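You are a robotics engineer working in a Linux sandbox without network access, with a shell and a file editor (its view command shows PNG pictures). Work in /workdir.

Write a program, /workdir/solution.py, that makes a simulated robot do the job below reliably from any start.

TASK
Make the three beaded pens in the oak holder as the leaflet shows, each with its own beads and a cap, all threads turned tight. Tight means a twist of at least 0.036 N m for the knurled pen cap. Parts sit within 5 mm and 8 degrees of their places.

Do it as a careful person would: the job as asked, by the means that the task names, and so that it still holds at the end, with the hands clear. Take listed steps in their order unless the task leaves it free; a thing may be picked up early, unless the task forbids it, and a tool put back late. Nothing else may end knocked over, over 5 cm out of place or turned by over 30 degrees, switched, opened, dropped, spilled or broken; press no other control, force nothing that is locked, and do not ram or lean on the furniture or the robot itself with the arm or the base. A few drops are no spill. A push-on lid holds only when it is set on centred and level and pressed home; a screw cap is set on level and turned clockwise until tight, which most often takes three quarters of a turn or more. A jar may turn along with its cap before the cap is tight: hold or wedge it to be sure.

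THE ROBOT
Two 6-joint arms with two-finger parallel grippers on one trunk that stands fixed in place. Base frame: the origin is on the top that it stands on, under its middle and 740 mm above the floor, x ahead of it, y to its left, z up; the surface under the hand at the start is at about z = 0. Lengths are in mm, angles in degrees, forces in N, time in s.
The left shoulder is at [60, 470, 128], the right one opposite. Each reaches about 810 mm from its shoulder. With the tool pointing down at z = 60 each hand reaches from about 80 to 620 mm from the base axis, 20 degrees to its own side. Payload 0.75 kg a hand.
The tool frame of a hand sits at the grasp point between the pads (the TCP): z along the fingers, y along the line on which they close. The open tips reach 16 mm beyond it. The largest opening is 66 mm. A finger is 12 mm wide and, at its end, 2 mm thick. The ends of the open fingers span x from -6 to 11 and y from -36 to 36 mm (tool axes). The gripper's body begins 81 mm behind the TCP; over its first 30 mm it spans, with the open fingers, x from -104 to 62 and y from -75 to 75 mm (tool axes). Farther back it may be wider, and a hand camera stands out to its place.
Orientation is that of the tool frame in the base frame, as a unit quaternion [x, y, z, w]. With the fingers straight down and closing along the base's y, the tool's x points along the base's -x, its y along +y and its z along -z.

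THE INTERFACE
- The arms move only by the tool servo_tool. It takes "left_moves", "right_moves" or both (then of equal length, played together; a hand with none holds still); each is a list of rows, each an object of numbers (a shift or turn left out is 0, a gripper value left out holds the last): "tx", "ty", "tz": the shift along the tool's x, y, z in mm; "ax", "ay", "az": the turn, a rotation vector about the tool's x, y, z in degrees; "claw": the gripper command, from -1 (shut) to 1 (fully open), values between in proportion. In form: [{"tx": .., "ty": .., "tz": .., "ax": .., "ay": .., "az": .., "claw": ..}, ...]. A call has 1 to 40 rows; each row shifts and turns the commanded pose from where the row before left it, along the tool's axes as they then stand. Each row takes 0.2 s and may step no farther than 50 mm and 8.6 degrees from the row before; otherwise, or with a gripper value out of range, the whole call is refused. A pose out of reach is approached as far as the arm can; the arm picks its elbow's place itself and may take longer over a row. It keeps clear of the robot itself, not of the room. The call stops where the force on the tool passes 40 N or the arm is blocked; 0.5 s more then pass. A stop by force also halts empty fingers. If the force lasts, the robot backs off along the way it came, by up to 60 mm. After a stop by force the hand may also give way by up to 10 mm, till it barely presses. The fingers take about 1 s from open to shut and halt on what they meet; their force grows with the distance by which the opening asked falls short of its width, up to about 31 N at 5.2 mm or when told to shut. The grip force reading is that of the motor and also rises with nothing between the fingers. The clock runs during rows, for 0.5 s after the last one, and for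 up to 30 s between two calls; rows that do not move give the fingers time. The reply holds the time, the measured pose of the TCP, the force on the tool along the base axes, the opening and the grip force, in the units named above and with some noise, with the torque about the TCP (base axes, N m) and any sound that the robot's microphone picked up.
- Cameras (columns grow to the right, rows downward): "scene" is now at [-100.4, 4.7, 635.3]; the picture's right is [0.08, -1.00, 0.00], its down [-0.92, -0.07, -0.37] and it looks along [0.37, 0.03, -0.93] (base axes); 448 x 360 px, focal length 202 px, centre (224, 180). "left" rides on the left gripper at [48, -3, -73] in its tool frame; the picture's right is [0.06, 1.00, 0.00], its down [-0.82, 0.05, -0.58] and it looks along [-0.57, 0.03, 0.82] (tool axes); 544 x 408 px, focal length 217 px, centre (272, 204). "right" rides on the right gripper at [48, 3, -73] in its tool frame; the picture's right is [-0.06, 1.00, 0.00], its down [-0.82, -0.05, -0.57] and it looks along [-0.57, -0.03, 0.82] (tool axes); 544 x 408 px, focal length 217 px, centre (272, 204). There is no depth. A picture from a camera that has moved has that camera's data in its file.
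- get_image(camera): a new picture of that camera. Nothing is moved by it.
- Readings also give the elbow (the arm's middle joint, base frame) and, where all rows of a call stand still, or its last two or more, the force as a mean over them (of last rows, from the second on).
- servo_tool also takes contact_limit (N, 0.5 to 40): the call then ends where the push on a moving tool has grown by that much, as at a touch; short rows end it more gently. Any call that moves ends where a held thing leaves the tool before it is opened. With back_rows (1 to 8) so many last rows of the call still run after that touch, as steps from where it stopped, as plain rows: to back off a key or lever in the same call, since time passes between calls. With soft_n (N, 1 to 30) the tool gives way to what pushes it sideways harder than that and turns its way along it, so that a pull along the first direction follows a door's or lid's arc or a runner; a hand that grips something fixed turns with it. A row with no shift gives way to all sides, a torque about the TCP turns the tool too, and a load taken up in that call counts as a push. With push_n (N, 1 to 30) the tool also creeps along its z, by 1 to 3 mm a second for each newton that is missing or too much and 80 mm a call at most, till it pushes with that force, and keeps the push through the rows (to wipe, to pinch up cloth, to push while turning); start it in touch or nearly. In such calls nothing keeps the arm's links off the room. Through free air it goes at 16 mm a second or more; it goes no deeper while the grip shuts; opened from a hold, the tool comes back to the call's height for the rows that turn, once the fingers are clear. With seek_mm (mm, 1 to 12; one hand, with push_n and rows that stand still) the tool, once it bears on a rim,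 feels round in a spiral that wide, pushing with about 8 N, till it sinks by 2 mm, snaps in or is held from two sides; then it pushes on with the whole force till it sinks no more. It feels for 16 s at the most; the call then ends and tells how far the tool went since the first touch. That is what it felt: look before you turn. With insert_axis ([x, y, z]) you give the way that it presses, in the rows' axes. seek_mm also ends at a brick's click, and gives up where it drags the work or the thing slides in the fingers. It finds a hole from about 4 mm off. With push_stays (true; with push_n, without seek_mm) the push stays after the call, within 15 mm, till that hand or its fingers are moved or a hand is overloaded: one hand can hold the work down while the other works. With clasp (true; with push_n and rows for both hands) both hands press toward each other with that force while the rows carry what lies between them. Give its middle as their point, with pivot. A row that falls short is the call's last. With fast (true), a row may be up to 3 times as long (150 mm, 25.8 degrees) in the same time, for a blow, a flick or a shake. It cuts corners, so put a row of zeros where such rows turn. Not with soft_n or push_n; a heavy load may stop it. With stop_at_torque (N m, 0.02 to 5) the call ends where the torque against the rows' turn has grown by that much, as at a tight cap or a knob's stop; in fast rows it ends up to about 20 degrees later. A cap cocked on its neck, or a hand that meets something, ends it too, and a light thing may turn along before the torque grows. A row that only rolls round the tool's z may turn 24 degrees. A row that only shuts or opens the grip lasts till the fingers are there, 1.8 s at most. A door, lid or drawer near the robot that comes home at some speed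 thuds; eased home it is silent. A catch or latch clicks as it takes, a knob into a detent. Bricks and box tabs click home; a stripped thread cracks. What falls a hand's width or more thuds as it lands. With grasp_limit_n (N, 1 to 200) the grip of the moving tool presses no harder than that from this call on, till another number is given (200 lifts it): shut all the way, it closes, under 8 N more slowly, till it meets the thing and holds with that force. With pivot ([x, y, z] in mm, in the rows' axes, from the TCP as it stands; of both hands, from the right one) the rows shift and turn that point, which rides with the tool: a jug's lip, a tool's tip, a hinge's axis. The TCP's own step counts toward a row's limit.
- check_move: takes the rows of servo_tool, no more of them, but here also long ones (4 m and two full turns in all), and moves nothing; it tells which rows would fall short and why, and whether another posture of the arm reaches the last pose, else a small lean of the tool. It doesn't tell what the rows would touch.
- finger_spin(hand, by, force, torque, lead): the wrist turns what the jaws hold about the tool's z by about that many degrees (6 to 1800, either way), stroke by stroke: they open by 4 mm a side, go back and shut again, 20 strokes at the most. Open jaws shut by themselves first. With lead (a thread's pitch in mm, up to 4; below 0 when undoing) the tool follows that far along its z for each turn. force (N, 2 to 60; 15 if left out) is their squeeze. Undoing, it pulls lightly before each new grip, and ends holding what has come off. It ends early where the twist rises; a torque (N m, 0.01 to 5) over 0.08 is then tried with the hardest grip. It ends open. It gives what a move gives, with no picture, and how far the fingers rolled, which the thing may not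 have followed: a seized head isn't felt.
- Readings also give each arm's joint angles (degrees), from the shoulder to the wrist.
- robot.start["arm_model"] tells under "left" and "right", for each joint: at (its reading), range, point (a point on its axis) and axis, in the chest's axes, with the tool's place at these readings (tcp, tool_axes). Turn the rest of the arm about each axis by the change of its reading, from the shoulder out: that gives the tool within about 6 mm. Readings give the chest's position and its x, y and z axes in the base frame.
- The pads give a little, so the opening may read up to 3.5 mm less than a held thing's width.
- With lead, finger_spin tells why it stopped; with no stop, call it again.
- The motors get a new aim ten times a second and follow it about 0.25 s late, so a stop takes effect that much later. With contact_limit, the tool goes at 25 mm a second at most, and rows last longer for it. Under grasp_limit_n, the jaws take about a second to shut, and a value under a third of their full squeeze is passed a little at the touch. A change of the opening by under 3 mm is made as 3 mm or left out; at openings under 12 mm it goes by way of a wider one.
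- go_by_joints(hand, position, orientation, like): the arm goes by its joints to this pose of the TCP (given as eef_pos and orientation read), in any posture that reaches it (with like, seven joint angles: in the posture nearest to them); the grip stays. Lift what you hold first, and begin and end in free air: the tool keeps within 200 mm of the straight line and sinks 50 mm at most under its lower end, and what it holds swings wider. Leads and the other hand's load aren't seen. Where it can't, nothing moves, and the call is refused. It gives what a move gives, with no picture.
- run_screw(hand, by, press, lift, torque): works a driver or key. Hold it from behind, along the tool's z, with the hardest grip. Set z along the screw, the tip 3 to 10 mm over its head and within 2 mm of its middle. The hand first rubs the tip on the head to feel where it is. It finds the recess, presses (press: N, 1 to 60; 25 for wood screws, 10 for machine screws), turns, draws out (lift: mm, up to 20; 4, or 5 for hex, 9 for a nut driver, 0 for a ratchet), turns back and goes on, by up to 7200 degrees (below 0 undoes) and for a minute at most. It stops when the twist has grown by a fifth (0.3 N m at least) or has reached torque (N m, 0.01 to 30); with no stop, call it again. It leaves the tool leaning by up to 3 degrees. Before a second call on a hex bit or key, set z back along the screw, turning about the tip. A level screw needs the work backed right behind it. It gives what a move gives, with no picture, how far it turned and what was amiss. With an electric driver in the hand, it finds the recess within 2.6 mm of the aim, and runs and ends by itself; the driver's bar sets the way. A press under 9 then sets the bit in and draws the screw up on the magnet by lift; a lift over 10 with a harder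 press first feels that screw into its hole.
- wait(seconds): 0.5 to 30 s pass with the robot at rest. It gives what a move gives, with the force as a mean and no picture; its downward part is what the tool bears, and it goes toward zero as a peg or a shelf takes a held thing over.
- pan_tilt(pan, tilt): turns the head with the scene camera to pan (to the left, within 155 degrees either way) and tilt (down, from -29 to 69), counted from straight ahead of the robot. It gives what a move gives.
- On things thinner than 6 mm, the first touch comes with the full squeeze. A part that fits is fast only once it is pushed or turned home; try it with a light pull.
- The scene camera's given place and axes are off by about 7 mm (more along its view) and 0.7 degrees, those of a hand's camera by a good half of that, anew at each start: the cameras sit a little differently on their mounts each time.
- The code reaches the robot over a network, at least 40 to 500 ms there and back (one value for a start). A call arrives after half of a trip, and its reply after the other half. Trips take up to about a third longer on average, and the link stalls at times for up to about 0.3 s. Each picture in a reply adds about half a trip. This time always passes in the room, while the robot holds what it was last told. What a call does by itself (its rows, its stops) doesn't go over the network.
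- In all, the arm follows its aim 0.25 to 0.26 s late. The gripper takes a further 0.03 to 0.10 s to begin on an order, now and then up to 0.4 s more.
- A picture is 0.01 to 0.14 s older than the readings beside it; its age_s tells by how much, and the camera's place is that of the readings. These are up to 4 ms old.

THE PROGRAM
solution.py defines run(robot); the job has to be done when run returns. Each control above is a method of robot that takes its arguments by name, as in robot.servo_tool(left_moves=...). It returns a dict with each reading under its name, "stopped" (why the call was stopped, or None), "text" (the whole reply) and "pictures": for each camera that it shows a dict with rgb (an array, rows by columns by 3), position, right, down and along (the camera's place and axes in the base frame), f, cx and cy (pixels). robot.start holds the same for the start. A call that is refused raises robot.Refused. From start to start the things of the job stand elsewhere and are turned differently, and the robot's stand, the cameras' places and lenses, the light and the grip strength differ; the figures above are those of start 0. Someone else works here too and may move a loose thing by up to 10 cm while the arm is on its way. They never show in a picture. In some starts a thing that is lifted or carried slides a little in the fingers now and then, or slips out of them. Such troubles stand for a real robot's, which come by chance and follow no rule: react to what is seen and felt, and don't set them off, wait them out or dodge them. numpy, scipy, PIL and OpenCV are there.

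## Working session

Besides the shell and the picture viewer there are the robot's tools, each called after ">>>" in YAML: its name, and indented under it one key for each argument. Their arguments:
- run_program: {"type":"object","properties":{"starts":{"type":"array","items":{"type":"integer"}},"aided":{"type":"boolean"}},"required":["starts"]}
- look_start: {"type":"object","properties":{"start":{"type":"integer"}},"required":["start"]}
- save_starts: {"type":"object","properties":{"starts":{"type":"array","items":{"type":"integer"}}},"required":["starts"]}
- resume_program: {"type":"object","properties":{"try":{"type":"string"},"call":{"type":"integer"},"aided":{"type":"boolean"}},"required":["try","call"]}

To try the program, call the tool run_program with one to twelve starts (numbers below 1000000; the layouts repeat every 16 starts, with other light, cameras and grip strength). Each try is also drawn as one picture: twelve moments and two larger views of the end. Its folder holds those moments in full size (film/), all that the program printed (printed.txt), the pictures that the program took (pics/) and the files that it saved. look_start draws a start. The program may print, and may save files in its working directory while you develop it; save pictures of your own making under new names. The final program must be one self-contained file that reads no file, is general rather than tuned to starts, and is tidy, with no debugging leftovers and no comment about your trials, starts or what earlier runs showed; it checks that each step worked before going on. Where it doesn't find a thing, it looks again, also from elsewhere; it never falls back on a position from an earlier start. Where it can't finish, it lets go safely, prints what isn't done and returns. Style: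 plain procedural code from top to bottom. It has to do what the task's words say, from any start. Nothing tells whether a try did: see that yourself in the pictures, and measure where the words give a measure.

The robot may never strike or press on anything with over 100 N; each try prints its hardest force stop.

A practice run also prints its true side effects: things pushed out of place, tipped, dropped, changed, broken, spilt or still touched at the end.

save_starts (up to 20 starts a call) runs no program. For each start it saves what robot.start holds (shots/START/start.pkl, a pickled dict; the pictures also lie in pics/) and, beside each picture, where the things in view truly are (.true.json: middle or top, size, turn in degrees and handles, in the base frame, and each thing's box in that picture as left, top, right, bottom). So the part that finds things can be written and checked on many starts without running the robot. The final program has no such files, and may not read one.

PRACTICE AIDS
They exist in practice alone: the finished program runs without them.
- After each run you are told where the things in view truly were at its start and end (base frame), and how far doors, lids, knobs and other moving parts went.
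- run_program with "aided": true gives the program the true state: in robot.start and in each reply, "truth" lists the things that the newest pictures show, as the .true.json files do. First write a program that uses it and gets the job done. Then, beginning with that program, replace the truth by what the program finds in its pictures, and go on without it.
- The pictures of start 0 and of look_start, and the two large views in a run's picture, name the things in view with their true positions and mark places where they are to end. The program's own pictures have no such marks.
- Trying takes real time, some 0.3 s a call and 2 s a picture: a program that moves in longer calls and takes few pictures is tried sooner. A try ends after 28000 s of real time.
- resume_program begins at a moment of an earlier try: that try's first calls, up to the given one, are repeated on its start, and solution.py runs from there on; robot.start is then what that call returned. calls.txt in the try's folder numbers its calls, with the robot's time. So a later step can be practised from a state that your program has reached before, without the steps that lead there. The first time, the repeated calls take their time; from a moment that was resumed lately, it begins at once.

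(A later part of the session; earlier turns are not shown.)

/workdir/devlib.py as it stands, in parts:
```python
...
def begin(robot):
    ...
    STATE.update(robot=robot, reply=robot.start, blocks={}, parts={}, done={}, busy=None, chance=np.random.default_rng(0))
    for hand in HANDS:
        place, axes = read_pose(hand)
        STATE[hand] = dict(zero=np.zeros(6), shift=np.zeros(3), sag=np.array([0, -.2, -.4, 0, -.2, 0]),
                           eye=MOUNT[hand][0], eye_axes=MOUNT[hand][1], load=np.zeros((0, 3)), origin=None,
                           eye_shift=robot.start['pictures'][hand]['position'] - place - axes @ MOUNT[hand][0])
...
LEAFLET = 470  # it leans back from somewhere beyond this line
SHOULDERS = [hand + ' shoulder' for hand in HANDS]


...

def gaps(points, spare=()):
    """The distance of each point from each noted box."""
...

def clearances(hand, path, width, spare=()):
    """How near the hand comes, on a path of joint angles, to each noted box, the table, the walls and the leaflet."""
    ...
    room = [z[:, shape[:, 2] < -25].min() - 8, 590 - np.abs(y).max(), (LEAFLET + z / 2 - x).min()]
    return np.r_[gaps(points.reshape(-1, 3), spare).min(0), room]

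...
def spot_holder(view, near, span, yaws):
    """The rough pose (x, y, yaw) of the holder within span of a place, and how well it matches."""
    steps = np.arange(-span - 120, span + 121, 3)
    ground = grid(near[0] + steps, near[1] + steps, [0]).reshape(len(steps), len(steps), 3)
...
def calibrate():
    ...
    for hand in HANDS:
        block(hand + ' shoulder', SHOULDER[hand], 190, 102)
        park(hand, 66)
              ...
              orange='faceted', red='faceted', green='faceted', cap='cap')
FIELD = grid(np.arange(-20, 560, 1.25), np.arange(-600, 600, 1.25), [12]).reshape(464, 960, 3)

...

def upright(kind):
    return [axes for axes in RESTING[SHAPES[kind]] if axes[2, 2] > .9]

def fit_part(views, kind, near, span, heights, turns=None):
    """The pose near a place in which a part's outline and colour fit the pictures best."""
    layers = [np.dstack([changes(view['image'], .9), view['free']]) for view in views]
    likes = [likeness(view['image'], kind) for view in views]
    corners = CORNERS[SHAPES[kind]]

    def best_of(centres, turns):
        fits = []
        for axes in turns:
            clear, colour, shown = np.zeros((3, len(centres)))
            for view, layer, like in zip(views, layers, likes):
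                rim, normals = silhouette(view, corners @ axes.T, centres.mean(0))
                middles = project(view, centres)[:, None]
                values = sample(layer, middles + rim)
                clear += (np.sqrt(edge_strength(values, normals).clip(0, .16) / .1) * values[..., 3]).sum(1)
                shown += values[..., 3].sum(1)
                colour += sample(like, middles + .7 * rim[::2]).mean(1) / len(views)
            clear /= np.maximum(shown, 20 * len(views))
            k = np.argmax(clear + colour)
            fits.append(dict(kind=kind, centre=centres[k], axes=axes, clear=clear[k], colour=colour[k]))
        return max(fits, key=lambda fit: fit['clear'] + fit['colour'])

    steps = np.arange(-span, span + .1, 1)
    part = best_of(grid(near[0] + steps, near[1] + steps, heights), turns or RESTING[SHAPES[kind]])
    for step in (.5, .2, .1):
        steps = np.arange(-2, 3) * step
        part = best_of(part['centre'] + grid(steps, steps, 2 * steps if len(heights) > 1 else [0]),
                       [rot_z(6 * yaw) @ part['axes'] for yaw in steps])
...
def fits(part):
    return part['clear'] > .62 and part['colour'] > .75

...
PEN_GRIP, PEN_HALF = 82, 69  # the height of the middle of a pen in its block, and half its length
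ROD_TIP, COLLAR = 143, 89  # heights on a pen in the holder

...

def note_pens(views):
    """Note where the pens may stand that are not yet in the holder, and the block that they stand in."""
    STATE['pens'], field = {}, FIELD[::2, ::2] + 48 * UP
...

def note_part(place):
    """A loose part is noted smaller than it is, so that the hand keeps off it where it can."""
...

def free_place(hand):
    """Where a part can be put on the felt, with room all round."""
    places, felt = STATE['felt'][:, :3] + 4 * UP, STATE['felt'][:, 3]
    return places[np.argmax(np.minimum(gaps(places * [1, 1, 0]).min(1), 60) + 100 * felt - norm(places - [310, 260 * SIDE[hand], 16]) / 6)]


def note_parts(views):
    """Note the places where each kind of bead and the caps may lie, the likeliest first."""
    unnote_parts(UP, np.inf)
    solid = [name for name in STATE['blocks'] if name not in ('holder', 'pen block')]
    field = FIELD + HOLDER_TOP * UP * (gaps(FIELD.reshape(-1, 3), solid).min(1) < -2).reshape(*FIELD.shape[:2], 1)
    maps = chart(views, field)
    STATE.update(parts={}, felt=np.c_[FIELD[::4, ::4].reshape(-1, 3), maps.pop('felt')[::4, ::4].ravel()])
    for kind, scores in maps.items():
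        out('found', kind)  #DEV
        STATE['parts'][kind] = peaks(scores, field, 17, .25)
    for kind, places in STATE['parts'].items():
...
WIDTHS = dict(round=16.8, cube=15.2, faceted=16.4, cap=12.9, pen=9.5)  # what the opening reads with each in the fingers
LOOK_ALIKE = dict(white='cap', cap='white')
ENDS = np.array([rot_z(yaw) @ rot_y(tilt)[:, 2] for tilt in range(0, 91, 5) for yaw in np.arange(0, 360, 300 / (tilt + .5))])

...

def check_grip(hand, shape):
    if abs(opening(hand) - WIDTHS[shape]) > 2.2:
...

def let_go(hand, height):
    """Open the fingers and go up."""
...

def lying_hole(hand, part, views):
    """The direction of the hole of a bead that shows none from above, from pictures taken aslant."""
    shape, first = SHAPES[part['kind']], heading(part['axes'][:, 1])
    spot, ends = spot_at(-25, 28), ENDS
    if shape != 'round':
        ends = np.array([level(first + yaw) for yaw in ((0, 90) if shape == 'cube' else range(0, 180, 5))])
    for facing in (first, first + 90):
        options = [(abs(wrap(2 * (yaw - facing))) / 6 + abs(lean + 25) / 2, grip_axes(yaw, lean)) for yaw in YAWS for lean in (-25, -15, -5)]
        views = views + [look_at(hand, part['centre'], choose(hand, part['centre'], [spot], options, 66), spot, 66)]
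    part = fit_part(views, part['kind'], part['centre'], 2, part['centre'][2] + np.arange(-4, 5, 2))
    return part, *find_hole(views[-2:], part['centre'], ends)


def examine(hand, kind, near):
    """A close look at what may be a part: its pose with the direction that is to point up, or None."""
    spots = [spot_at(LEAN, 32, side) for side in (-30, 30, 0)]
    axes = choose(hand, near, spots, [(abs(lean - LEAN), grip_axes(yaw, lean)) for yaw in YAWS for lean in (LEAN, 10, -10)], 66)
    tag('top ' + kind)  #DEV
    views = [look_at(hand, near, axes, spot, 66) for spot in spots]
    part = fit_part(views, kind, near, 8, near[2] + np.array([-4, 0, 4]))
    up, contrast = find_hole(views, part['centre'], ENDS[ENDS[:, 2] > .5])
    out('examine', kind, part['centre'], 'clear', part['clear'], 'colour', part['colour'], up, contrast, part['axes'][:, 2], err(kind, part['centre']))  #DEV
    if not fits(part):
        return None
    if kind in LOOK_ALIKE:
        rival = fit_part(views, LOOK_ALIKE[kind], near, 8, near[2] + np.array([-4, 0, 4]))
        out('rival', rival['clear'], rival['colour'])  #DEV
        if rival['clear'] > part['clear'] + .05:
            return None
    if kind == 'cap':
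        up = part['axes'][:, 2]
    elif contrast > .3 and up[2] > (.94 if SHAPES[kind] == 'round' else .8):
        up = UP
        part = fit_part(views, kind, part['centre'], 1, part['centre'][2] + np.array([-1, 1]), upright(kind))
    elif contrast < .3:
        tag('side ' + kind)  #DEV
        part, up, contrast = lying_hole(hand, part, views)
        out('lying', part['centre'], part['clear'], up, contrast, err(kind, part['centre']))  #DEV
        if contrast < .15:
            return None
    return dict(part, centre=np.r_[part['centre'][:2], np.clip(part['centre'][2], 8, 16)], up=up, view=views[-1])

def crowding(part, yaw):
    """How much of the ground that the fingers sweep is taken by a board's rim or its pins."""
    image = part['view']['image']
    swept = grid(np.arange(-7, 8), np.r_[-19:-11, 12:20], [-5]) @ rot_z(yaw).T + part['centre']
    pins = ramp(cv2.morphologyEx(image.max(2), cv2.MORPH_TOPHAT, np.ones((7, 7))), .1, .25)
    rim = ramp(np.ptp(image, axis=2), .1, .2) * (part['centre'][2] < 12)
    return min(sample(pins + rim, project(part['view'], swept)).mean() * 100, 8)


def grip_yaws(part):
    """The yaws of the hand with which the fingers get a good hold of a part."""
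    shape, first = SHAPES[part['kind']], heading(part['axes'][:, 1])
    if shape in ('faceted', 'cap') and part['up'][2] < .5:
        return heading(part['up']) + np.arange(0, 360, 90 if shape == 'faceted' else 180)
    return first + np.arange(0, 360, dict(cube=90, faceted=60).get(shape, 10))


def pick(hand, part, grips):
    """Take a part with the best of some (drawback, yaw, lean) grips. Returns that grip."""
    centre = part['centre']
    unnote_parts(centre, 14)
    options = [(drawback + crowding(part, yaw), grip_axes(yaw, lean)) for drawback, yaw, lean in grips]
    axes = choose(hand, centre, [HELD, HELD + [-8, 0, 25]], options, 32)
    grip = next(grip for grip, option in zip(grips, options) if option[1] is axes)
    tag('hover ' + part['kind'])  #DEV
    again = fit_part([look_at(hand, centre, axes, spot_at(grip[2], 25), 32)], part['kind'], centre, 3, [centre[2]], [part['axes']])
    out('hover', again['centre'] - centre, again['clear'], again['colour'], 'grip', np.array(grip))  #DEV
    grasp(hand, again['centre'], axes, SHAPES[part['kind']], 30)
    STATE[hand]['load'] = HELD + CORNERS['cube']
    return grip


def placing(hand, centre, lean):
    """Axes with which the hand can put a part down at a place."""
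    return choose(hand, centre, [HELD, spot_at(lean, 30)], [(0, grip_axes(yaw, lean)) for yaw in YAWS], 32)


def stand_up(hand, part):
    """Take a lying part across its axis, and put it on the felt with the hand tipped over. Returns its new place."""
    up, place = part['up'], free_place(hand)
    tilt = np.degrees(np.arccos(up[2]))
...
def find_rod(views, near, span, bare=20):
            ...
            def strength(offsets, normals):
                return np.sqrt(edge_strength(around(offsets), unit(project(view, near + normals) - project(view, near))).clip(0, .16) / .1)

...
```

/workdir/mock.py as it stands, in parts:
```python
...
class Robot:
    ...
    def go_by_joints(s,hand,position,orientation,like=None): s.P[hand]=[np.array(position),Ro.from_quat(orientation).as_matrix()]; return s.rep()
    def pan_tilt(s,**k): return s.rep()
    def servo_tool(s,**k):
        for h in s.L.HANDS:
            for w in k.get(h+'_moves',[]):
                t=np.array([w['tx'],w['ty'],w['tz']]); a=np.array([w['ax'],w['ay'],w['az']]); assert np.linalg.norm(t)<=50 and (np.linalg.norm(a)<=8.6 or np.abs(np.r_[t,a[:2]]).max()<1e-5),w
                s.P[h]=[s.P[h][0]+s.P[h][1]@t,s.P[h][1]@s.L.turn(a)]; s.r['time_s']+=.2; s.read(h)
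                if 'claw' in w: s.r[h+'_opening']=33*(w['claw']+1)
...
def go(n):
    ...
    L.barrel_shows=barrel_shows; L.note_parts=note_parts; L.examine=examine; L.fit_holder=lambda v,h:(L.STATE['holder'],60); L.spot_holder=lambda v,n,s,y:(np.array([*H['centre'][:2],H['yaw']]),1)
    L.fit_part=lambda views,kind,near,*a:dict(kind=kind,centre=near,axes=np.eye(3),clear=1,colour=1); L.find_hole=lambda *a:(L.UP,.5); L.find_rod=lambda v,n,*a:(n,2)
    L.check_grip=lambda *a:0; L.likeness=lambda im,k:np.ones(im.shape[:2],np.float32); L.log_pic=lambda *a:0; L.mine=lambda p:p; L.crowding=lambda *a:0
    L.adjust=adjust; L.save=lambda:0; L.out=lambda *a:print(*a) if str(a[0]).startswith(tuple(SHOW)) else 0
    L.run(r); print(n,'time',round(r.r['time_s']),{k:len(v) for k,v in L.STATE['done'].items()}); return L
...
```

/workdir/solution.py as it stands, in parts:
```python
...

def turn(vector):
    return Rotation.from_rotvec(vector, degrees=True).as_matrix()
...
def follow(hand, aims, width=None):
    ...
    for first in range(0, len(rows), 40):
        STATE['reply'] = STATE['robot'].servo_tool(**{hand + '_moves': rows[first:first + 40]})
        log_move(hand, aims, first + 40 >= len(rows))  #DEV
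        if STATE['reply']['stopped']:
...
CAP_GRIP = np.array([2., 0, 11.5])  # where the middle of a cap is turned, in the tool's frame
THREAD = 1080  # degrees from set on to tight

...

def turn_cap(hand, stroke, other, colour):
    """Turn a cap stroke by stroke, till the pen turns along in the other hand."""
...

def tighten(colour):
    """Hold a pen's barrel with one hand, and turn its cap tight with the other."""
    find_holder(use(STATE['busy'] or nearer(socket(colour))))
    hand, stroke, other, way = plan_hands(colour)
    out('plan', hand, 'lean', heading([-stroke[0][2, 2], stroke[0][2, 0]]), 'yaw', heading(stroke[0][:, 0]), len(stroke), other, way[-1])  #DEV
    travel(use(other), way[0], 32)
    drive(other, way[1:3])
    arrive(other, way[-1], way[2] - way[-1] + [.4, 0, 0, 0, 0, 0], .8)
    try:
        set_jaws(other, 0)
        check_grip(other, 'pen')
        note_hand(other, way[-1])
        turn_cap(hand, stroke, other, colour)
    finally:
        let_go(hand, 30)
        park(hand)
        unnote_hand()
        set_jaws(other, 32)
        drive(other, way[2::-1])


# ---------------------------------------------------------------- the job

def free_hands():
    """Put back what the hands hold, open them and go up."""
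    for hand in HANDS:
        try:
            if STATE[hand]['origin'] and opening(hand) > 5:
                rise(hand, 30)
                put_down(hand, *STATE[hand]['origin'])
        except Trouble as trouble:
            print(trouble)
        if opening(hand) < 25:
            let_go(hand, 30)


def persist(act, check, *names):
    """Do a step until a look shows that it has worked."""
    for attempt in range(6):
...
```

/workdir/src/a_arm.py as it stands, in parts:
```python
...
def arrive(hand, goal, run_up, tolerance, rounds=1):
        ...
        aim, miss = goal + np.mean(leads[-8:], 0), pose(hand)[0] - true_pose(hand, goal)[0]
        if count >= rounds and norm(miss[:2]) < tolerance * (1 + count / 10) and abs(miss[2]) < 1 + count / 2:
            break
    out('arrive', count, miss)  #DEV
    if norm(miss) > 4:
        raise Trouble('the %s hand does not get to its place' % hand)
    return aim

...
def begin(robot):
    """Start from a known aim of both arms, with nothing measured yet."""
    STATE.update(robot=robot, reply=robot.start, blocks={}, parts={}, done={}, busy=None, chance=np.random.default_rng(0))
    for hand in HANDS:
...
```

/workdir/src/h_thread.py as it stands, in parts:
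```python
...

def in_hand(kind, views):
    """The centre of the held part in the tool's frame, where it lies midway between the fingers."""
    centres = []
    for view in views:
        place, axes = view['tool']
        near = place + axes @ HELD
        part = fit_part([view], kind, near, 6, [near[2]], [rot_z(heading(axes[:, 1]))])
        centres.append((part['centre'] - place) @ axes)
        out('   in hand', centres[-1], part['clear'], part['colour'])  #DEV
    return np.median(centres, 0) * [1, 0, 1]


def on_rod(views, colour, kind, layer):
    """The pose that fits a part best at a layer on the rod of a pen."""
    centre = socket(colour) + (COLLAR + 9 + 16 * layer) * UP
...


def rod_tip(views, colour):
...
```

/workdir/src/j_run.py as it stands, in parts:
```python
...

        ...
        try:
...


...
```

```bash
cd /workdir && grep -h -E "TROUBLE|text:" runs/030_start*/out.txt | cut -c8-220 | sed -E 's/[0-9]+(\.[0-9]+)?/N/g' | sort | uniq -c | sort -rn | head -20; grep -h -E "THREADED cap| cap \[" runs/030_start*/out.txt | grep -v examine | cut -c1-90; grep -h "THREADED" runs/030_start*/out.txt | awk '$3!="cap"{print $3,$4,$5}' | sort -k2 -n | head -8
```

```text
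      6 TROUBLE the cap part does not go onto the rod
      5 TROUBLE the right arm was stopped: stopped in row N (right hand): the force on the tool passed its limit at N N (the readings are from after the stop); the commanded pose is now the measured one
      5    text: stopped in row N (right hand): the force on the tool passed its limit at N N (the readings are from after the stop); the commanded pose is now the measured one
      3 TROUBLE the left arm fell short of its aim
      3    text: left hand out of reach, approached as far as the arm can: row N (row N: the arm would meet the robot's body; short by N mm and N degrees)
      2 TROUBLE the left hand has no way to [N. N.  N.]
      2    text: stopped in row N (left hand): the held thing left the tool; the commanded pose is now the measured one
      1 TROUBLE the right hand does not get to its place
      1 TROUBLE the left arm was stopped: stopped in row N (left hand): the force on the tool passed its limit at N N (the readings are from after the stop); the commanded pose is now the measured one
      1 TROUBLE no green part was found
      1    text: stopped in row N (left hand): the force on the tool passed its limit at N N (the readings are from after the stop); the commanded pose is now the measured one
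      1    text: right hand out of reach, approached as far as the arm can: row N (row N: the arm is stretched; short by N mm and N degrees)
1053.4 THREADED cap 0.51 0.34 [  4.7   0.6 146. ] ('err', array([128.58,  64.41, 139.  ]),
1366.9 THREADED cap 0.29 0.33 [ -3.9  -5.2 146. ] ('err', array([136.27,  74.92, 139.  ]),
1674.1 THREADED cap 0.12 0.85 [  5.6  -5.6 146. ] ('err', array([145.84,  74.84, 139.  ]),
1973.6 THREADED cap 0.31 0.44 [  1.   -4.7 146. ] ('err', array([140.82,  75.64, 139.  ]),
2263.3 THREADED cap 0.27 0.44 [  0.5  -5.6 146. ] ('err', array([140.13,  74.66, 139.  ]),
2562.8 THREADED cap 0.28 0.44 [  0.3  -5.6 146. ] ('err', array([140.44,  74.76, 139.  ]),
 924.2 THREADED cap 0.44 0.46 [  3.   -4.7 146. ] ('err', array([ 136.65, -337.35,  139.  
1108.1 THREADED cap 0.85 0.96 [  1.2  -3.3 146. ] ('err', array([ 0.96, -1.55, -2.  ]), 1)
1138.2 cap [ -1.8   1.6 146. ] 0.94 0.91 ('err', array([-1.19,  0.39, -3.  ]), 1)
1275.2 THREADED cap 0.85 0.98 [  2.4  -2.2 146. ] ('err', array([-0.69, -0.67, -2.  ]), 1)
1305.3 cap [  3.6   0.7 146. ] 0.87 0.92 ('err', array([ 0.71, -0.95, -2.  ]), 1)
1766.9 THREADED cap 0.94 0.97 [  1.7  -2.3 146. ] ('err', array([ 0.31, -0.21, -2.  ]), 1)
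1799.8 cap [  1.1  -1.8 146. ] 1.04 0.97 ('err', array([-0.28, -0.76, -3.  ]), 0)
2193.7 THREADED cap 0.84 0.95 [  2.   -3.5 146. ] ('err', array([-0.26, -0.28, -2.  ]), 1)
2235.4 cap [ -0.6  -3.7 146. ] 0.96 0.98 ('err', array([-1.11, -0.84, -2.  ]), 1)
 978.8 THREADED cap 0.89 1.0 [  1.9  -0.8 146. ] ('err', array([-0.01,  0.71, -2.  ]), 1)
1016.6 cap [  1.4  -1.5 146. ] 0.81 0.96 ('err', array([-0.75, -0.84, -2.  ]), 1)
1362.2 THREADED cap 0.92 0.97 [  1.7  -2.  146. ] ('err', array([ 0.62, -0.9 , -2.  ]), 1)
1395.0 cap [ -0.5   1.  146. ] 1.02 0.99 ('err', array([-0.46, -0.2 , -3.  ]), 1)
1773.8 THREADED cap 0.74 0.99 [  0.4  -0.8 146. ] ('err', array([ 0.65, -1.71, -2.  ]), 1)
1815.4 cap [  0.6  -0.9 146. ] 1.0 0.99 ('err', array([ 0.14, -1.55, -2.  ]), 0)
 998.5 THREADED cap 0.82 0.98 [  2.2   0.7 146. ] ('err', array([ 0.38, -0.09, -2.  ]), 1)
1029.3 cap [  0.4   0.2 146. ] 0.89 0.98 ('err', array([ 0.44, -0.42, -2.  ]), 0)
1301.2 THREADED cap 0.68 0.63 [ -3.7  -2.1 146. ] ('err', array([-63.55,   8.76,   0.  ]),
1398.4 THREADED cap 0.68 0.63 [ -2.5  -2.6 146. ] ('err', array([-63.25,   9.02,   0.  ]),
1498.9 THREADED cap 0.68 0.65 [ -2.9  -2.7 146. ] ('err', array([-63.55,   8.81,   0.  ]),
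1773.2 THREADED cap 0.39 0.2 [  2.7  -3.7 146. ] ('err', array([-56.47,   4.01,   0.  ]), 
1870.5 THREADED cap 0.32 0.32 [  3.1  -5.1 146. ] ('err', array([-56.3 ,   2.37,   0.  ]),
1968.8 THREADED cap 0.38 0.24 [  2.8  -3.6 146. ] ('err', array([-56.66,   3.92,   0.  ]),
green 0.46 0.0
blue 0.5 0.0
blue 0.51 0.0
blue 0.52 0.0
blue 0.53 0.0
blue 0.54 0.0
blue 0.54 0.0
red 0.79 0.98
```

```bash
cd /workdir && python - <<'E'
from ed import *
# ---- arm
sub('a_arm','''        if count >= rounds and norm(miss[:2]) < tolerance * (1 + count / 10) and abs(miss[2]) < 1 + count / 2:
            break
    out('arrive', count, miss)  #DEV
    if norm(miss) > 4:
        raise Trouble('the %s hand does not get to its place' % hand)
''','''        close = norm(miss[:2]) < tolerance * (1 + count / 10) and abs(miss[2]) < min(1 + count / 2, 3)
        if close and count >= rounds or miss[2] > 3.5 and count > 2:
            break
    out('arrive', count, miss)  #DEV
    if norm(miss) > 3.5:
        raise NoWay('the %s hand does not get to its place' % hand)
''')
sub('a_arm',"blocks={}, parts={}, done={}, busy=None,","blocks={}, parts={}, failed=[], done={}, tight=[], busy=None,\n                ")
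sub('c_see',"190, 102)","190, 114)")
# ---- room
sub('b_room','''def clearances(''','''def floor(place):
    """The height and the name of what a part at a place lies on."""
    under = [(box[-1], name) for name, box in STATE['blocks'].items() if name in FLOORS and gaps(place[None] * [1, 1, 0], box)[0, 0] < 3.5]
    return max(under + [(0, 'table')])


def clearances(''')
E
python - <<'E'
import sys; sys.path.insert(0,'/workdir')
import os; os.chdir('/workdir')
from ed import *
cut('b_room','def gaps(','def clearances(','''def gaps(points, names):
    """The distance of each point from each of some noted boxes."""
    x, y, z = points.T[:, :, None]
    bx, by, yaw, length, breadth, radius, top = np.array([STATE['blocks'][name] for name in names]).T
    along = np.abs((x - bx) * np.cos(yaw) + (y - by) * np.sin(yaw)) - length
    across = np.abs((y - by) * np.cos(yaw) - (x - bx) * np.sin(yaw)) - breadth
    beside = np.hypot(np.maximum(along, 0), np.maximum(across, 0)) + np.minimum(np.maximum(along, across), 0) - radius
    return np.maximum(beside, z - top)


def floor(place):
    """The height and the name of what a part at a place lies on."""
    under = [name for name in FLOORS if name in STATE['blocks'] and gaps(place[None] * [1, 1, 0], [name]).min() < 5]
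    return max([(STATE['blocks'][name][-1], name) for name in under] + [(0, 'table')])


''')
sub('b_room',"    return np.r_[gaps(points.reshape(-1, 3), spare).min(0), room]","    return np.r_[gaps(points.reshape(-1, 3), [name for name in STATE['blocks'] if name not in spare]).min(0), room]")
sub('b_room',"SHOULDERS = [hand + ' shoulder' for hand in HANDS]\n","FLOORS = ('left board', 'right board', 'pen block', 'holder')\n")
E
grep -n "gaps(\|SHOULDERS" src/*.py
```

```text
src/b_room.py:24:def gaps(points, names):
src/b_room.py:36:    under = [name for name in FLOORS if name in STATE['blocks'] and gaps(place[None] * [1, 1, 0], [name]).min() < 5]
src/b_room.py:46:    return np.r_[gaps(points.reshape(-1, 3), [name for name in STATE['blocks'] if name not in spare]).min(0), room]
src/e_survey.py:35:    return [place for place in field[found][np.argsort(-scores[found])[:8]] if gaps(place[None], SHOULDERS).min() > -2]
src/e_survey.py:69:    return places[np.argmax(np.minimum(gaps(places * [1, 1, 0]).min(1), 60) + 100 * felt - norm(places - [310, 260 * SIDE[hand], 16]) / 6)]
src/e_survey.py:76:    field = FIELD + HOLDER_TOP * UP * (gaps(FIELD.reshape(-1, 3), solid).min(1) < -2).reshape(*FIELD.shape[:2], 1)
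```

```bash
cd /workdir && python - <<'E'
from ed import *
cut('b_room','def floor(','def clearances(','''def floor(place):
    """The height and the name of what a part at a place lies on."""
    floors = [(box[-1], name) for name, box in STATE['blocks'].items() if name in FLOORS and box[-1] < place[2] + 8]
    return max([(top, name) for top, name in floors if gaps(place[None] * [1, 1, 0], [name]).min() < 5.5] + [(0, 'table')])


''')
sub('b_room',"FLOORS = ('left board', 'right board', 'pen block', 'holder')\n","BOARDS = ('left board', 'right board')\nFLOORS = BOARDS + ('pen block', 'holder')\n")
# ---- parts
sub('d_parts','''def upright(kind):''','''def lit(view):
    """Zero where the picture is much darker than round about, as in a part's shadow, else one."""
    value = view['image'].max(2)
    around = cv2.medianBlur((170 * value).clip(0, 255).astype(np.uint8), 61).astype(np.float32) / 170
    return ramp(value / (around + .01), .5, .75)


def outline_shows(values, normals):
    """How clearly an outline shows at each of its points, from the changes of colour there."""
    return np.sqrt(edge_strength(values, normals).clip(0, .16) / .1)


def upright(kind):''')
cut('d_parts','def fit_part(','    steps = np.arange(-span','''def fit_part(views, kind, near, span, heights, turns=None):
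    """The pose near a place in which a part's outline and colour fit the pictures best. A pale part's shadow does not count."""
    layers = [np.dstack([changes(view['image'], .9), view['free']]) for view in views]
    likes = [likeness(view['image'], kind) for view in views]
    trusts = [lit(view) if kind in LOOK_ALIKE else np.ones_like(view['free']) for view in views]
    corners = CORNERS[SHAPES[kind]]

    def best_of(centres, turns):
        fits = []
        for axes in turns:
            clear, trusted, colour, shown = np.zeros((4, len(centres)))
            for view, layer, like, trust in zip(views, layers, likes, trusts):
                rim, normals = silhouette(view, corners @ axes.T, centres.mean(0))
                middles = project(view, centres)[:, None]
                values = sample(layer, middles + rim)
                shows = outline_shows(values, normals) * values[..., 3]
                clear += shows.sum(1)
                trusted += (shows * sample(trust, middles + .8 * rim)).sum(1)
                shown += values[..., 3].sum(1)
                colour += sample(like, middles + .7 * rim[::2]).mean(1) / len(views)
            shown = np.maximum(shown, 20 * len(views))
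            score = trusted / shown + colour
            k = score.argmax()
            fits.append(dict(kind=kind, centre=centres[k], axes=axes, clear=clear[k] / shown[k], colour=colour[k], score=score[k]))
        return max(fits, key=lambda fit: fit['score'])

''')
sub('d_parts',"FIELD = grid(","LOOK_ALIKE = dict(white='cap', cap='white')\nFIELD = grid(")
sub('f_pick',"LOOK_ALIKE = dict(white='cap', cap='white')\n","")
sub('d_parts',"return part['clear'] > .62 and part['colour'] > .75","return part['clear'] > .6 and part['colour'] > .78")
sub('g_pens',"return np.sqrt(edge_strength(around(offsets), unit(project(view, near + normals) - project(view, near))).clip(0, .16) / .1)","return outline_shows(around(offsets), unit(project(view, near + normals) - project(view, near)))")
# ---- survey
sub('e_survey',"if gaps(place[None], SHOULDERS).min() > -2]","if norm(place[:2] - SHOULDER[nearer(place)][:2]) > 100]")
sub('e_survey','''def note_part(place):''','''def note_board(hand, views):
    """Note the felt board on a hand's side, a little smaller than it is, from its thin wooden rim."""
    field, (total, counts) = FIELD - 4 * UP, np.zeros((2, *FIELD.shape[:2]), np.float32)
    for view in views:
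        pixels = project(view, field)
        weight = sample(view['free'], pixels) * (norm(field - view['place']) < 1.45 * view['place'][2]) * (view['hand'] == hand)
        total, counts = total + weight * sample(ramp(tints(view)[0], .1, .5), pixels), counts + weight
    wood, patch, fits = total / (counts + .1), grid(*[np.arange(-130, 131) * 1.25] * 2, [0]), []
    for yaw in np.arange(-16, 16.1, .5):
        off_rim = np.abs((np.abs(patch @ rot_z(yaw))[:, :2] - BOARD).max(1)).reshape(261, 261)
        rim, beside = ramp(off_rim, 3.5, 1.5), (np.abs(off_rim - 8) < 2.5)
        scores = cv2.filter2D(wood, -1, rim / rim.sum() - beside / beside.sum(), borderType=cv2.BORDER_CONSTANT)
        scores *= field[..., 1] * SIDE[hand] > 0
        fits.append((scores.max(), yaw, *field.reshape(-1, 3)[scores.argmax()]))
    score, yaw, *place = max(fits)
    out('board', hand, score, np.array(place), yaw, [(mine(t[1]), t[2]) for t in tshow('board')])  #DEV
    if score > .12:
        block(hand + ' board', place, 8, 0, BOARD, yaw)


def note_part(place):''')
sub('e_survey',"ROD_TIP, COLLAR =","BOARD = (127.5, 107.5)  # from the middle of a felt board to that of its rim\nROD_TIP, COLLAR =")
cut('e_survey','def free_place(','def note_parts(','''def free_place(hand):
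    """Where a part can be put on the felt, with room all round."""
    places, felt = STATE['felt'][:, :3] + 4 * UP, STATE['felt'][:, 3]
    room = gaps(places * [1, 1, 0], [name for name in STATE['blocks'] if name not in BOARDS]).min(1)
    return places[np.argmax(np.minimum(room, 60) + 100 * felt - norm(places - [310, 260 * SIDE[hand], 16]) / 6)]


def failures(place):
    """The yaws of the hand with which grips have failed at a place."""
    return [yaw for other, yaw in STATE['failed'] if norm(other[:2] - place[:2]) < 12]


''')
sub('e_survey',"""    solid = [name for name in STATE['blocks'] if name not in ('holder', 'pen block')]
""","""    solid = [name for name in STATE['blocks'] if name in ('holder', 'pen block')]
""")
sub('e_survey',"STATE['parts'][kind] = peaks(scores, field, 17, .25)","STATE['parts'][kind] = sorted(peaks(scores, field, 17, .25), key=lambda place: len(failures(place)))")
sub('e_survey',"""    note_pens(views)
""","""    for hand in HANDS:
        note_board(hand, views)
    note_pens(views)
""")
E
cat > t23.py <<'E'
import sys,time
from dev import *
import devlib as L
L.out=lambda *a:print(*a)
for run in runs(30):
    A=pics(run)
    H=[t for e in A if e['tag']=='cal' for t in e['truth'] if 'holder' in t['name']][-1]; h=[e['holder'] for e in A if e['holder'] is not None][0]
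    L.mine=lambda p: np.r_[h[:2],0]+L.rot_z(L.wrap(h[2]-H['yaw']))@(np.array(p)-[*H['centre'][:2],0])
    P=pics(run,'survey'); P=[e for e in P if e['r']['time_s']<P[0]['r']['time_s']+90]
    V=[view_of(L,e) for e in P]; L.STATE['blocks']={}
    for hand in L.HANDS:
        L.STATE['truth']=[t for e in P for t in e['truth'] if t['name']==('pen blank board' if hand=='left' else 'bead board')][:1]
        t=time.time(); L.note_board(hand,V)
    print(run,'dyaw',L.wrap(h[2]-H['yaw']),time.time()-t)
E
python build.py dev exp.py && python t23.py
```

```text
board left 0.688409 [306.25 290.     8.  ] -4.0 [(array([306.17, 289.56,  23.  ]), -94.0)]
board right 0.70796317 [ 302.5  -223.75    8.  ] 0.0 [(array([ 302.66, -223.44,    7.  ]), -90.0)]
030_start0 dyaw -0.16810989038799562 1.6625897884368896
board left 0.70294636 [320.   276.25   8.  ] -3.5 [(array([322.45, 276.37,  23.  ]), -94.0)]
board right 0.6471004 [ 302.5 -227.5    8. ] 1.0 [(array([ 302.87, -226.57,    7.  ]), -89.0)]
030_start1 dyaw -0.1806642970486223 1.6487338542938232
board left 0.6294855 [293.75 298.75   8.  ] 6.5 [(array([296.91, 299.2 ,  23.  ]), -84.0)]
board right 0.6618754 [ 288.75 -208.75    8.  ] 6.5 []
030_start3 dyaw 0.0452952680325609 1.940509557723999
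board left 0.6590903 [362.5 267.5   8. ] 3.0 [(array([361.98, 267.12,  23.  ]), -88.0)]
board right 0.686825 [ 353.75 -227.5     8.  ] 0.5 [(array([ 354.57, -228.05,    7.  ]), -90.0)]
030_start4 dyaw 0.8787411080665777 2.0246424674987793
board left 0.68764067 [337.5 280.    8. ] 0.5 [(array([336.79, 280.21,  23.  ]), -90.0)]
board right 0.6855708 [ 340. -230.    8.] 0.5 [(array([ 342.86, -229.75,    7.  ]), -90.0)]
030_start13 dyaw 0.6821197851730858 2.044487476348877
board left 0.67277 [347.5 327.5   8. ] -1.0 [(array([344.56, 326.92,  23.  ]), -90.0)]
board right 0.67397875 [ 342.5  -183.75    8.  ] -0.5 [(array([ 340.73, -183.07,    7.  ]), -90.0)]
030_start15 dyaw -0.43027263866770227 2.0516202449798584
```

```bash
cd /workdir && python - <<'E'
from ed import *
sub('e_survey',"if score > .12:","if score > .3:")
sub('b_room',".min() < 5.5]",".min() < 6]")
cut('f_pick','def check_grip(','def let_go(','''def check_grip(hand, shape, tolerance=2.2):
    if abs(opening(hand) - WIDTHS[shape]) > tolerance:
        raise Trouble('the %s hand does not hold a %s part' % (hand, shape))


def grasp(hand, centre, axes, shape, height, tolerance=2.2):
    """Come down from just above a thing, shut the fingers on it and lift it by a height."""
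    goal = viewpoint(hand, centre, axes, HELD)
    try:
        arrive(hand, goal, viewpoint(hand, centre + 20 * UP, axes, HELD) - goal + [.6, 0, 0, 0, 0, 0], 1)
        set_jaws(hand, 0)
        out('grip', shape, opening(hand), 'height', pose(hand)[0][2] - true_pose(hand, goal)[0][2])  #DEV
        check_grip(hand, shape, tolerance)
    except Trouble:
        STATE['failed'].append((centre, heading(axes[:, 0])))
        let_go(hand, height)
        raise
    STATE[hand].update(up=pose(hand)[1].T @ UP, origin=(centre, axes, height))
    rise(hand, height)
    check_grip(hand, shape, tolerance)


''')
cut('f_pick','def lying_hole(','def crowding(','''def lying_hole(hand, part, views):
    """The direction of the hole of a bead that shows none from above, from pictures taken aslant."""
    shape, first = SHAPES[part['kind']], heading(part['axes'][:, 1])
    spot, ends = spot_at(-25, 28), ENDS
    if shape != 'round':
        ends = np.array([level(first + yaw) for yaw in ((0, 90) if shape == 'cube' else range(0, 180, 5))])
    for facing in (first, first + 90):
        options = [(abs(wrap(2 * (yaw - facing))) / 6 + abs(lean + 25) / 2, grip_axes(yaw, lean)) for yaw in YAWS for lean in (-25, -15, -5)]
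        views = views + [look_at(hand, part['centre'], choose(hand, part['centre'], [spot], options, 66), spot, 66)]
    part = fit_part(views, part['kind'], part['centre'], 2, part['centre'][2] + np.arange(-4, 5, 2))
    return part, *find_hole(views[-2:], part['centre'], ends)


def examine(hand, kind, near):
    """A close look at what may be a part: its pose with the direction that is to point up, or None."""
    spots = [spot_at(LEAN, 32, side) for side in (-30, 30, 0)]
    axes = choose(hand, near, spots, [(abs(lean - LEAN), grip_axes(yaw, lean)) for yaw in YAWS for lean in (LEAN, 38, 10, -10)], 66)
    tag('top ' + kind)  #DEV
    views = [look_at(hand, near, axes, spot, 66) for spot in spots]
    heights = floor(near)[0] // 20 * HOLDER_TOP / 2 + np.array([8, 12, 16])
    part = fit_part(views, kind, near, 9, heights)
    up, contrast = find_hole(views, part['centre'], ENDS[ENDS[:, 2] > .5])
    out('examine', kind, part['centre'], 'clear', part['clear'], 'colour', part['colour'], up, contrast, part['axes'][:, 2], err(kind, part['centre']))  #DEV
    if not fits(part) or kind in LOOK_ALIKE and fit_part(views, LOOK_ALIKE[kind], near, 9, heights)['score'] > part['score'] + .05:
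        return None
    turns = [part['axes']]
    if kind == 'cap':
        up = part['axes'][:, 2]
    elif contrast > .3 and up[2] > (.94 if SHAPES[kind] == 'round' else .8):
        up, turns = UP, upright(kind)
    elif contrast < .3:
        tag('side ' + kind)  #DEV
        part, up, contrast = lying_hole(hand, part, views)
        turns = [part['axes']]
        out('lying', part['centre'], part['clear'], up, contrast, err(kind, part['centre']))  #DEV
        if contrast < .15:
            return None
    height, name = floor(part['centre'])
    out('   on', name, part['centre'][2] - height - 8)  #DEV
    return dict(fit_part(views, kind, part['centre'], 2, [height + 8], turns), up=up, floor=name, view=views[-1])


''')
sub('f_pick',"""    heights = floor(near)[0] // 20 * HOLDER_TOP / 2 + np.array([8, 12, 16])
""","""    heights = near[2] + np.array([-4, 0, 4])
""")
cut('f_pick','def crowding(',None,'''def crowding(part, yaw):
    """How much of the ground that the fingers sweep is taken by a board's pins."""
    swept = grid(np.arange(-7, 8), np.r_[-19:-11, 12:20], [-5]) @ rot_z(yaw).T + part['centre']
    pins = ramp(cv2.morphologyEx(part['view']['image'].max(2), cv2.MORPH_TOPHAT, np.ones((7, 7))), .1, .25)
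    return min(sample(pins, project(part['view'], swept)).mean() * 100, 8)


def grip_yaws(part):
    """The yaws of the hand with which the fingers get a good hold of a part."""
    shape, first = SHAPES[part['kind']], heading(part['axes'][:, 1])
    if shape in ('faceted', 'cap') and part['up'][2] < .5:
        return heading(part['up']) + np.arange(0, 360, 90 if shape == 'faceted' else 180)
    return first + np.arange(0, 360, dict(cube=90, faceted=60).get(shape, 10))


def pick(hand, part, grips, tolerance=2.2):
    """Take a part with the best of some (drawback, yaw, lean) grips. Returns that grip."""
    centre = part['centre']
    unnote_parts(centre, 14)
    options = [(drawback + crowding(part, yaw) + 8 * sum(abs(wrap(2 * (yaw - tried))) < 40 for tried in failures(centre)), grip_axes(yaw, lean))
               for drawback, yaw, lean in grips]
    axes = choose(hand, centre, [HELD, HELD + [-8, 0, 25]], options, 32, [part['floor']])
    grip = next(grip for grip, option in zip(grips, options) if option[1] is axes)
    tag('hover ' + part['kind'])  #DEV
    again = fit_part([look_at(hand, centre, axes, spot_at(grip[2], 25), 32)], part['kind'], centre, 3, [centre[2]], [part['axes']])
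    out('hover', again['centre'] - centre, again['clear'], again['colour'], 'grip', np.array(grip))  #DEV
    if again['colour'] < .5:
        raise Trouble('the %s part is no longer there' % part['kind'])
    grasp(hand, again['centre'], axes, SHAPES[part['kind']], 30, tolerance)
    STATE[hand]['load'] = HELD + CORNERS['cube']
    return grip


def set_aside(hand, lean):
    """Put the held part down on the felt, where there is room all round. Returns that place."""
    place = free_place(hand)
    put_down(hand, place, choose(hand, place, [HELD, spot_at(lean, 30)], [(0, grip_axes(yaw, lean)) for yaw in YAWS], 32, BOARDS), 30)
    return place


def stand_up(hand, part):
    """Take a lying part across its axis, and put it down with the hand tipped over. Returns its new place."""
    up = part['up']
    tilt = np.degrees(np.arccos(up[2]))
    swings = {heading(-up): tilt, heading(up): 180 - tilt if tilt > 80 and part['kind'] != 'cap' else -tilt}
    after = {(yaw, lean): np.clip(lean - swing, -44, 38) for yaw, swing in swings.items() for lean in (38, 29, 10, -10, -30, -42)}
    rest = {(yaw, lean): abs(lean - after[yaw, lean] - swings[yaw]) for yaw, lean in after}
    _, yaw, lean = pick(hand, part, [(rest[grip] / 3 + abs(grip[1] - LEAN) / 10, *grip) for grip in rest if rest[grip] < 18])
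    return set_aside(hand, after[yaw, lean])


def move_aside(hand, part):
    """Bring a part, in whatever grip there is room for, to where the hand has more room. Returns its new place."""
    good = grip_yaws(part)
    yaws = good[0] + np.arange(0, 360, 7.5)
    grips = [(np.abs(wrap(yaw - good)).min() / 3 + abs(lean - 10) / 10, yaw, lean) for yaw in yaws for lean in (38, 29, 10, -10, -30)]
    return set_aside(hand, pick(hand, part, grips, 5)[2])


def fetch(kind, target):
    """Take a bead or cap upright, in a grip with which it can be brought to a target. Returns the hand."""
    while STATE['parts'][kind]:
        near = STATE['parts'][kind].pop(0)
        hand = use(nearer(near))
        lean = least_lean(hand, target, (LEAN, 36, 42))
        for attempt in range(6):
            part = examine(hand, kind, near)
            if part is None:
                break
            try:
                if len(failures(part['centre'])) > 1:
                    raise NoWay('two grips have failed')
                if part['up'][2] > .99:
                    pick(hand, part, [(0, yaw, lean) for yaw in grip_yaws(part)])
                    return hand
                near = stand_up(hand, part)
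            except NoWay as trouble:
                out('no way:', trouble)  #DEV
                if STATE[hand]['origin']:
                    raise
                near = move_aside(hand, part)
    raise Trouble('no %s part was found' % kind)


''')
cut('h_thread','def in_hand(','def on_rod(','''def in_hand(kind, views):
    """The centre of the held part in the tool's frame. It lies midway between the fingers, and is sought along them."""
    axes = views[0]['tool'][1]
    corners = CORNERS[SHAPES[kind]] @ rot_z(heading(axes[:, 1])).T @ axes
    centres = HELD + np.arange(-7, 7.1, .1)[:, None] * (level(heading(axes[:, 0])) @ axes)
    scores = np.zeros(len(centres))
    for view in map(in_tool, views):
        image, (rim, normals) = view['image'], silhouette(view, corners, HELD)
        like = 2 * ramp(np.ptp(image, axis=2) / (image.max(2) + .2), .3, .15) if kind == 'cap' else likeness(image, kind)
        middles = project(view, centres)[:, None]
        values = sample(np.dstack([changes(image, .9), view['free']]), middles + rim)
        shows = outline_shows(values, normals) + sample(like, middles + .8 * rim) - sample(like, middles + 1.2 * rim)
        scores += (shows * values[..., 3]).sum(1) / np.maximum(values[..., 3].sum(1), 20)
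    out('   in hand', scores.argmax() / 10 - 7, scores.max() / 3)  #DEV
    return centres[scores.argmax()]


''')
sub('h_thread',"if 2 < rim - height < 4.5 if kind == 'cap' else sunk > HOVER + 9:","if 1.1 < rim - height < 4.8 if kind == 'cap' else sunk > HOVER + 9:")
E
grep -n "def bring_onto_rod" -A26 src/h_thread.py
```

```text
57:def bring_onto_rod(hand, kind, colour):
58-    """Bring the held part onto the rod of a pen. A cap goes on by only 3 mm, so its rim is first set on the tip to feel that height."""
59-    up = STATE[hand]['up']
60-    lean, rim = heading([-up[2], up[0]]), -np.inf
61-    options = [(0, grip_axes(yaw, lean)) for yaw in YAWS]
62-    for attempt in range(12):
63-        tip = socket(colour) + ROD_TIP * UP
64-        axes = choose(hand, tip, [spot_at(lean, -5), spot_at(lean, 30, 0, -10)] + rod_spots(lean), options, 32, [colour + ' pen'])
65-        tag('rod %s %s' % (colour, kind))  #DEV
66-        views = rod_views(hand, tip, axes, lean)
67-        check_grip(hand, SHAPES[kind])
68-        tip = rod_tip(views, colour)
69-        if tip is None:
70-            find_holder(hand)
71-            continue
72-        aside = 4.5 * (kind == 'cap' and (attempt % 4 == 0 or rim < 0))
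73-        sunk = dip(hand, viewpoint(hand, tip + (HOVER + 8) * UP, axes, in_hand(kind, views) + [0, aside, 0]), HOVER + 9)
74-        height = pose(hand)[0][2]
75-        rim = max(rim, height)
76-        out('peck', kind, 'yaw', heading(axes[:, 0]), 'lean', lean, 'aside', aside, 'sunk', sunk, 'height', height, 'below rim', rim - height)  #DEV
77-        tag('peck ' + kind); look(hand); out('     truth', tshow(colour + ' pen'), err(kind, pose(hand)[0] + pose(hand)[1] @ HELD))  #DEV
78-        if 1.1 < rim - height < 4.8 if kind == 'cap' else sunk > HOVER + 9:
79-            return
80-        rise(hand, 16)
81-    raise Trouble('the %s part does not go onto the rod' % kind)
82-
83-
```

```bash
cd /workdir && python - <<'E'
from ed import *
sub('f_pick',"""    STATE[hand].update(up=pose(hand)[1].T @ UP, origin=(centre, axes, height))
""","""    STATE['failed'] = [(place, yaw) for place, yaw in STATE['failed'] if norm(place - centre) > 20]
    STATE[hand].update(up=pose(hand)[1].T @ UP, origin=(centre, axes, height))
""")
sub('a_arm',"tight=[],","strokes={},")
sub('i_caps',"THREAD = 1080  # degrees from set on to tight","THREAD = 1300  # degrees that the hand turns at least, for a little over three turns of thread")
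cut('i_caps','def turn_cap(','def tighten(','''def is_tight(colour):
    """Whether a cap has had all its turns, and the last strokes took clearly more twist than the first ones."""
    angles, twists = np.reshape(STATE['strokes'][colour], (-1, 2)).T
    return angles.sum() >= THREAD and np.median(twists[-3:]) > np.median(twists[angles.cumsum() < 900]) + .05


def turn_cap(hand, stroke, other, colour):
    """Turn a cap stroke by stroke till it is tight. From then on the pen slips round in the other hand."""
    cap, angle = find_cap(hand, colour), 10 * (len(stroke) - 1)
    way = [viewpoint(hand, cap, axes, CAP_GRIP) for axes in stroke]
    above = viewpoint(hand, cap + 14 * UP, stroke[0], CAP_GRIP)
    travel(hand, viewpoint(hand, cap + 25 * UP, stroke[0], CAP_GRIP), 32)
    for turned in range(0, THREAD + 700, angle):
        if is_tight(colour):
            return
        arrive(hand, way[0], above - way[0] + [.4, 0, 0, 0, 0, 0], 1.2)
        set_jaws(hand, 0)
        check_grip(hand, 'cap')
        check_grip(other, 'pen')
        if turned > 900: tag('stroke %s %d' % (colour, turned)); look(other)  #DEV
        place, axes = pose(hand)
        drive(hand, [viewpoint(hand, cap, turn, (cap - place) @ axes * [1, 0, 1]) for turn in stroke[1:]])
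        at_once = STATE['reply'][hand + '_torque'][2]  #DEV
        STATE['reply'] = STATE['robot'].wait(seconds=1)
        STATE['strokes'][colour].append((angle, STATE['reply'][hand + '_torque'][2]))
        out('stroke', turned + angle, 'spot', (cap - place) @ axes, (cap - pose(hand)[0]) @ pose(hand)[1], opening(hand), opening(other), [t[1:] for t in tshow(colour + ' pen') + tshow('cap') + tshow('holder') if norm(mine(t[1])[:2] - cap[:2]) < 9 or 'holder' in t[0]] * (turned > 900), at_once, STATE['reply'][hand + '_torque'][2])  #DEV
        set_jaws(hand, 32)
        drive(hand, way[-2::-1])


''')
sub('i_caps',"for turn in stroke[1:]])","for later in stroke[1:]])")
sub('i_caps',"viewpoint(hand, cap, turn, (cap","viewpoint(hand, cap, later, (cap")
cut('i_caps','def tighten(',None,'''def tighten(colour):
    """Hold a pen's barrel with one hand, and turn its cap tight with the other."""
    find_holder(use(STATE['busy'] or nearer(socket(colour))))
    hand, stroke, other, way = plan_hands(colour)
    out('plan', hand, 'lean', heading([-stroke[0][2, 2], stroke[0][2, 0]]), 'yaw', heading(stroke[0][:, 0]), len(stroke), other, way[-1])  #DEV
    travel(use(other), way[0], 32)
    try:
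        drive(other, way[1:3])
        arrive(other, way[-1], way[2] - way[-1] + [.4, 0, 0, 0, 0, 0], .8)
        set_jaws(other, 0)
        check_grip(other, 'pen')
        note_hand(other, way[-1])
        turn_cap(hand, stroke, other, colour)
    finally:
        carefully(let_go, hand, 30)
        carefully(park, hand)
        unnote_hand()
        carefully(set_jaws, other, 32)
        carefully(drive, other, way[2::-1])


def close_pen(colour):
    """Put a cap on a pen unless it has one, and turn it tight."""
    if 'cap' not in STATE['done'][colour]:
        STATE['strokes'][colour] = []
        put_on(colour, 'cap')
        if not is_on(colour, 'cap'):
            raise Trouble('the cap did not stay on the %s pen' % colour)
    tighten(colour)


def is_closed(colour):
    """Look whether a pen has its cap, and tell whether that has been turned tight."""
    del STATE['done'][colour][len(DESIGN[colour]):]
    return is_on(colour, 'cap') and is_tight(colour)


''')
sub('a_arm','''def turn(vector):''','''def carefully(step, *arguments):
    """Do a step. Where it fails, say so and return None."""
    try:
        return step(*arguments)
    except Trouble as trouble:
        print(trouble)
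        out('TROUBLE in', step.__name__, trouble)  #DEV


def turn(vector):''')
sub('a_arm','''        STATE['reply'] = STATE['robot'].servo_tool(**{hand + '_moves': rows[first:first + 40]})
''','''        STATE['reply'] = STATE['robot'].servo_tool(**{hand + '_moves': rows[first:first + 40]})
''')
open('src/j_run.py','w').write('''# ---------------------------------------------------------------- the job

def put_back(hand):
    """Put what a hand holds back where it was taken."""
    if STATE[hand]['origin'] and opening(hand) > 5:
        rise(hand, 30)
        put_down(hand, *STATE[hand]['origin'])


def free_hands():
    """Leave both hands open and empty."""
    for hand in HANDS:
        carefully(put_back, hand)
        if opening(hand) < 25:
            carefully(let_go, hand, 30)


def persist(act, check, *names):
    """Do a step until a look shows that it has worked, with a new survey of the table after each failure."""
    for attempt in range(6):
        if attempt:
            carefully(survey)
        carefully(act, *names)
        free_hands()
        if carefully(check, *names):
            return
    raise Trouble('six tries have failed')


def run(robot):
    steps = [('%s pen into the holder' % colour, insert_pen, pen_is_in, colour) for colour in DESIGN]
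    steps += [('%s bead onto the %s pen' % (beads[layer], colour), put_on, is_on, colour, beads[layer])
              for layer in range(3) for colour, beads in DESIGN.items()]
    steps += [('cap tight on the %s pen' % colour, close_pen, is_closed, colour) for colour in DESIGN]
    try:
        begin(robot)
        tag('cal')  #DEV
        calibrate()
        mine([0, 0, 0])  #DEV
        survey()
        while steps:
            persist(*steps[0][1:])
            steps.pop(0)
    except (Trouble, robot.Refused) as trouble:
        print('Stopped: %s. Not done: %s.' % (trouble, '; '.join(step[0] for step in steps)))
        out('STOPPED', trouble, steps[0][0])  #DEV
        free_hands()
    else:
        print('All three pens are beaded, and their caps are tight.')
    for hand in HANDS:
        carefully(park, hand)

''')
E
cat > exp.py <<'E'

E
python build.py dev exp.py && grep -n "^def run" solution.py && python - <<'E'
import re
s=open('/workdir/mock.py').read()
s=s.replace("    def pan_tilt(s,**k): return s.rep()\n","    def pan_tilt(s,**k): return s.rep()\n    n=0\n    def wait(s,**k):\n        s.n+=1; n=len(list(s.L.STATE['strokes'].values())[-1]); s.r['left_torque']=s.r['right_torque']=[0,0,.1+.15*(sum(a for a,t in list(s.L.STATE['strokes'].values())[-1])>1000)]; return s.rep()\n    class Refused(Exception): pass\n")
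s=s.replace("dict(kind=kind,centre=near,axes=np.eye(3),clear=1,colour=1)","dict(kind=kind,centre=np.r_[near[:2],np.mean(a[1])],axes=np.eye(3) if len(a)<3 or not a[2] else a[2][0],clear=1,colour=1,score=1)")
s=s.replace("    L.adjust=adjust;","""    def note_board(hand,views):
        B=[t for t in r.T if t['name']==('pen blank board' if hand=='left' else 'bead board')]
        if B: L.block(hand+' board',B[0]['centre'],8,0,L.BOARD,B[0]['yaw']+90)
    L.note_board=note_board; L.in_hand=lambda *a:L.HELD
    L.adjust=adjust;""")
open('/workdir/mock.py','w').write(s)
E
(SHOW=plan,tight,TROUBLE,STOP,no timeout 550 python mock.py 1 4 > tmp/mockA.txt 2>&1 &  SHOW=plan,tight,TROUBLE,STOP,no timeout 550 python mock.py 3 5 > tmp/mockB.txt 2>&1; wait); cut -c1-170 tmp/mockA.txt tmp/mockB.txt | head -70
```

```text
1612:def run(robot):
1682:def run(robot):
plan right lean 0.0 yaw 10.000000000000004 11 left [  78.21   29.57  104.2  -101.7    44.5   129.8 ]
no way: the left hand has no way to [177. 298.   8.]
plan left lean 0.0 yaw 80.00000000000003 11 right [ 79.16  54.34  55.61 -65.34  90.25 111.87]
plan left lean 0.0 yaw 90.00000000000001 11 right [ 76.98  60.68  42.97 -68.17  81.99 101.49]
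All three pens are beaded, and their caps are tight.
1 time 1259 {'pink': 4, 'teal': 4, 'purple': 4}
no red part was found
TROUBLE in put_on no red part was found
no blue part was found
TROUBLE in put_on no blue part was found
plan right lean -29.000000000000004 yaw -70.0 10 left [  38.14   35.66   87.07   79.07   43.92 -107.48]
plan left lean -8.0 yaw -180.0 11 right [  46.47   29.48  104.37  116.17   34.5  -135.32]
plan left lean 8.0 yaw -150.0 11 right [ 82.09  52.94  58.39 -67.76  83.63 110.5 ]
All three pens are beaded, and their caps are tight.
4 time 1174 {'pink': 4, 'teal': 4, 'purple': 4}
the left hand has no way to [121. 339.   8.]
TROUBLE in close_pen the left hand has no way to [121. 339.   8.]
plan left lean 0.0 yaw 149.99999999999997 11 right [  39.95   42.56   78.9    78.92   61.85 -114.57]
plan left lean 0.0 yaw 130.0 11 right [  51.05   29.34  104.64  110.46   38.15 -132.91]
plan left lean 0.0 yaw 90.00000000000001 11 right [  78.29   25.67  111.67 -127.21   33.21  144.1 ]
All three pens are beaded, and their caps are tight.
3 time 1250 {'pink': 4, 'teal': 4, 'purple': 4}
no way: the right hand has no way to [ 483. -247.    8.]
no orange part was found
TROUBLE in put_on no orange part was found
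plan left lean 8.0 yaw -160.0 11 right [ 85.22  55.72  52.86 -63.27  96.   113.12]
plan right lean 0.0 yaw -80.0 11 left [  40.45   39.55   84.8    75.84   69.01 -119.59]
plan right lean 0.0 yaw -70.0 11 left [  41.51   44.28   75.51   78.68   60.86 -112.42]
All three pens are beaded, and their caps are tight.
5 time 1201 {'pink': 4, 'teal': 4, 'purple': 4}
```

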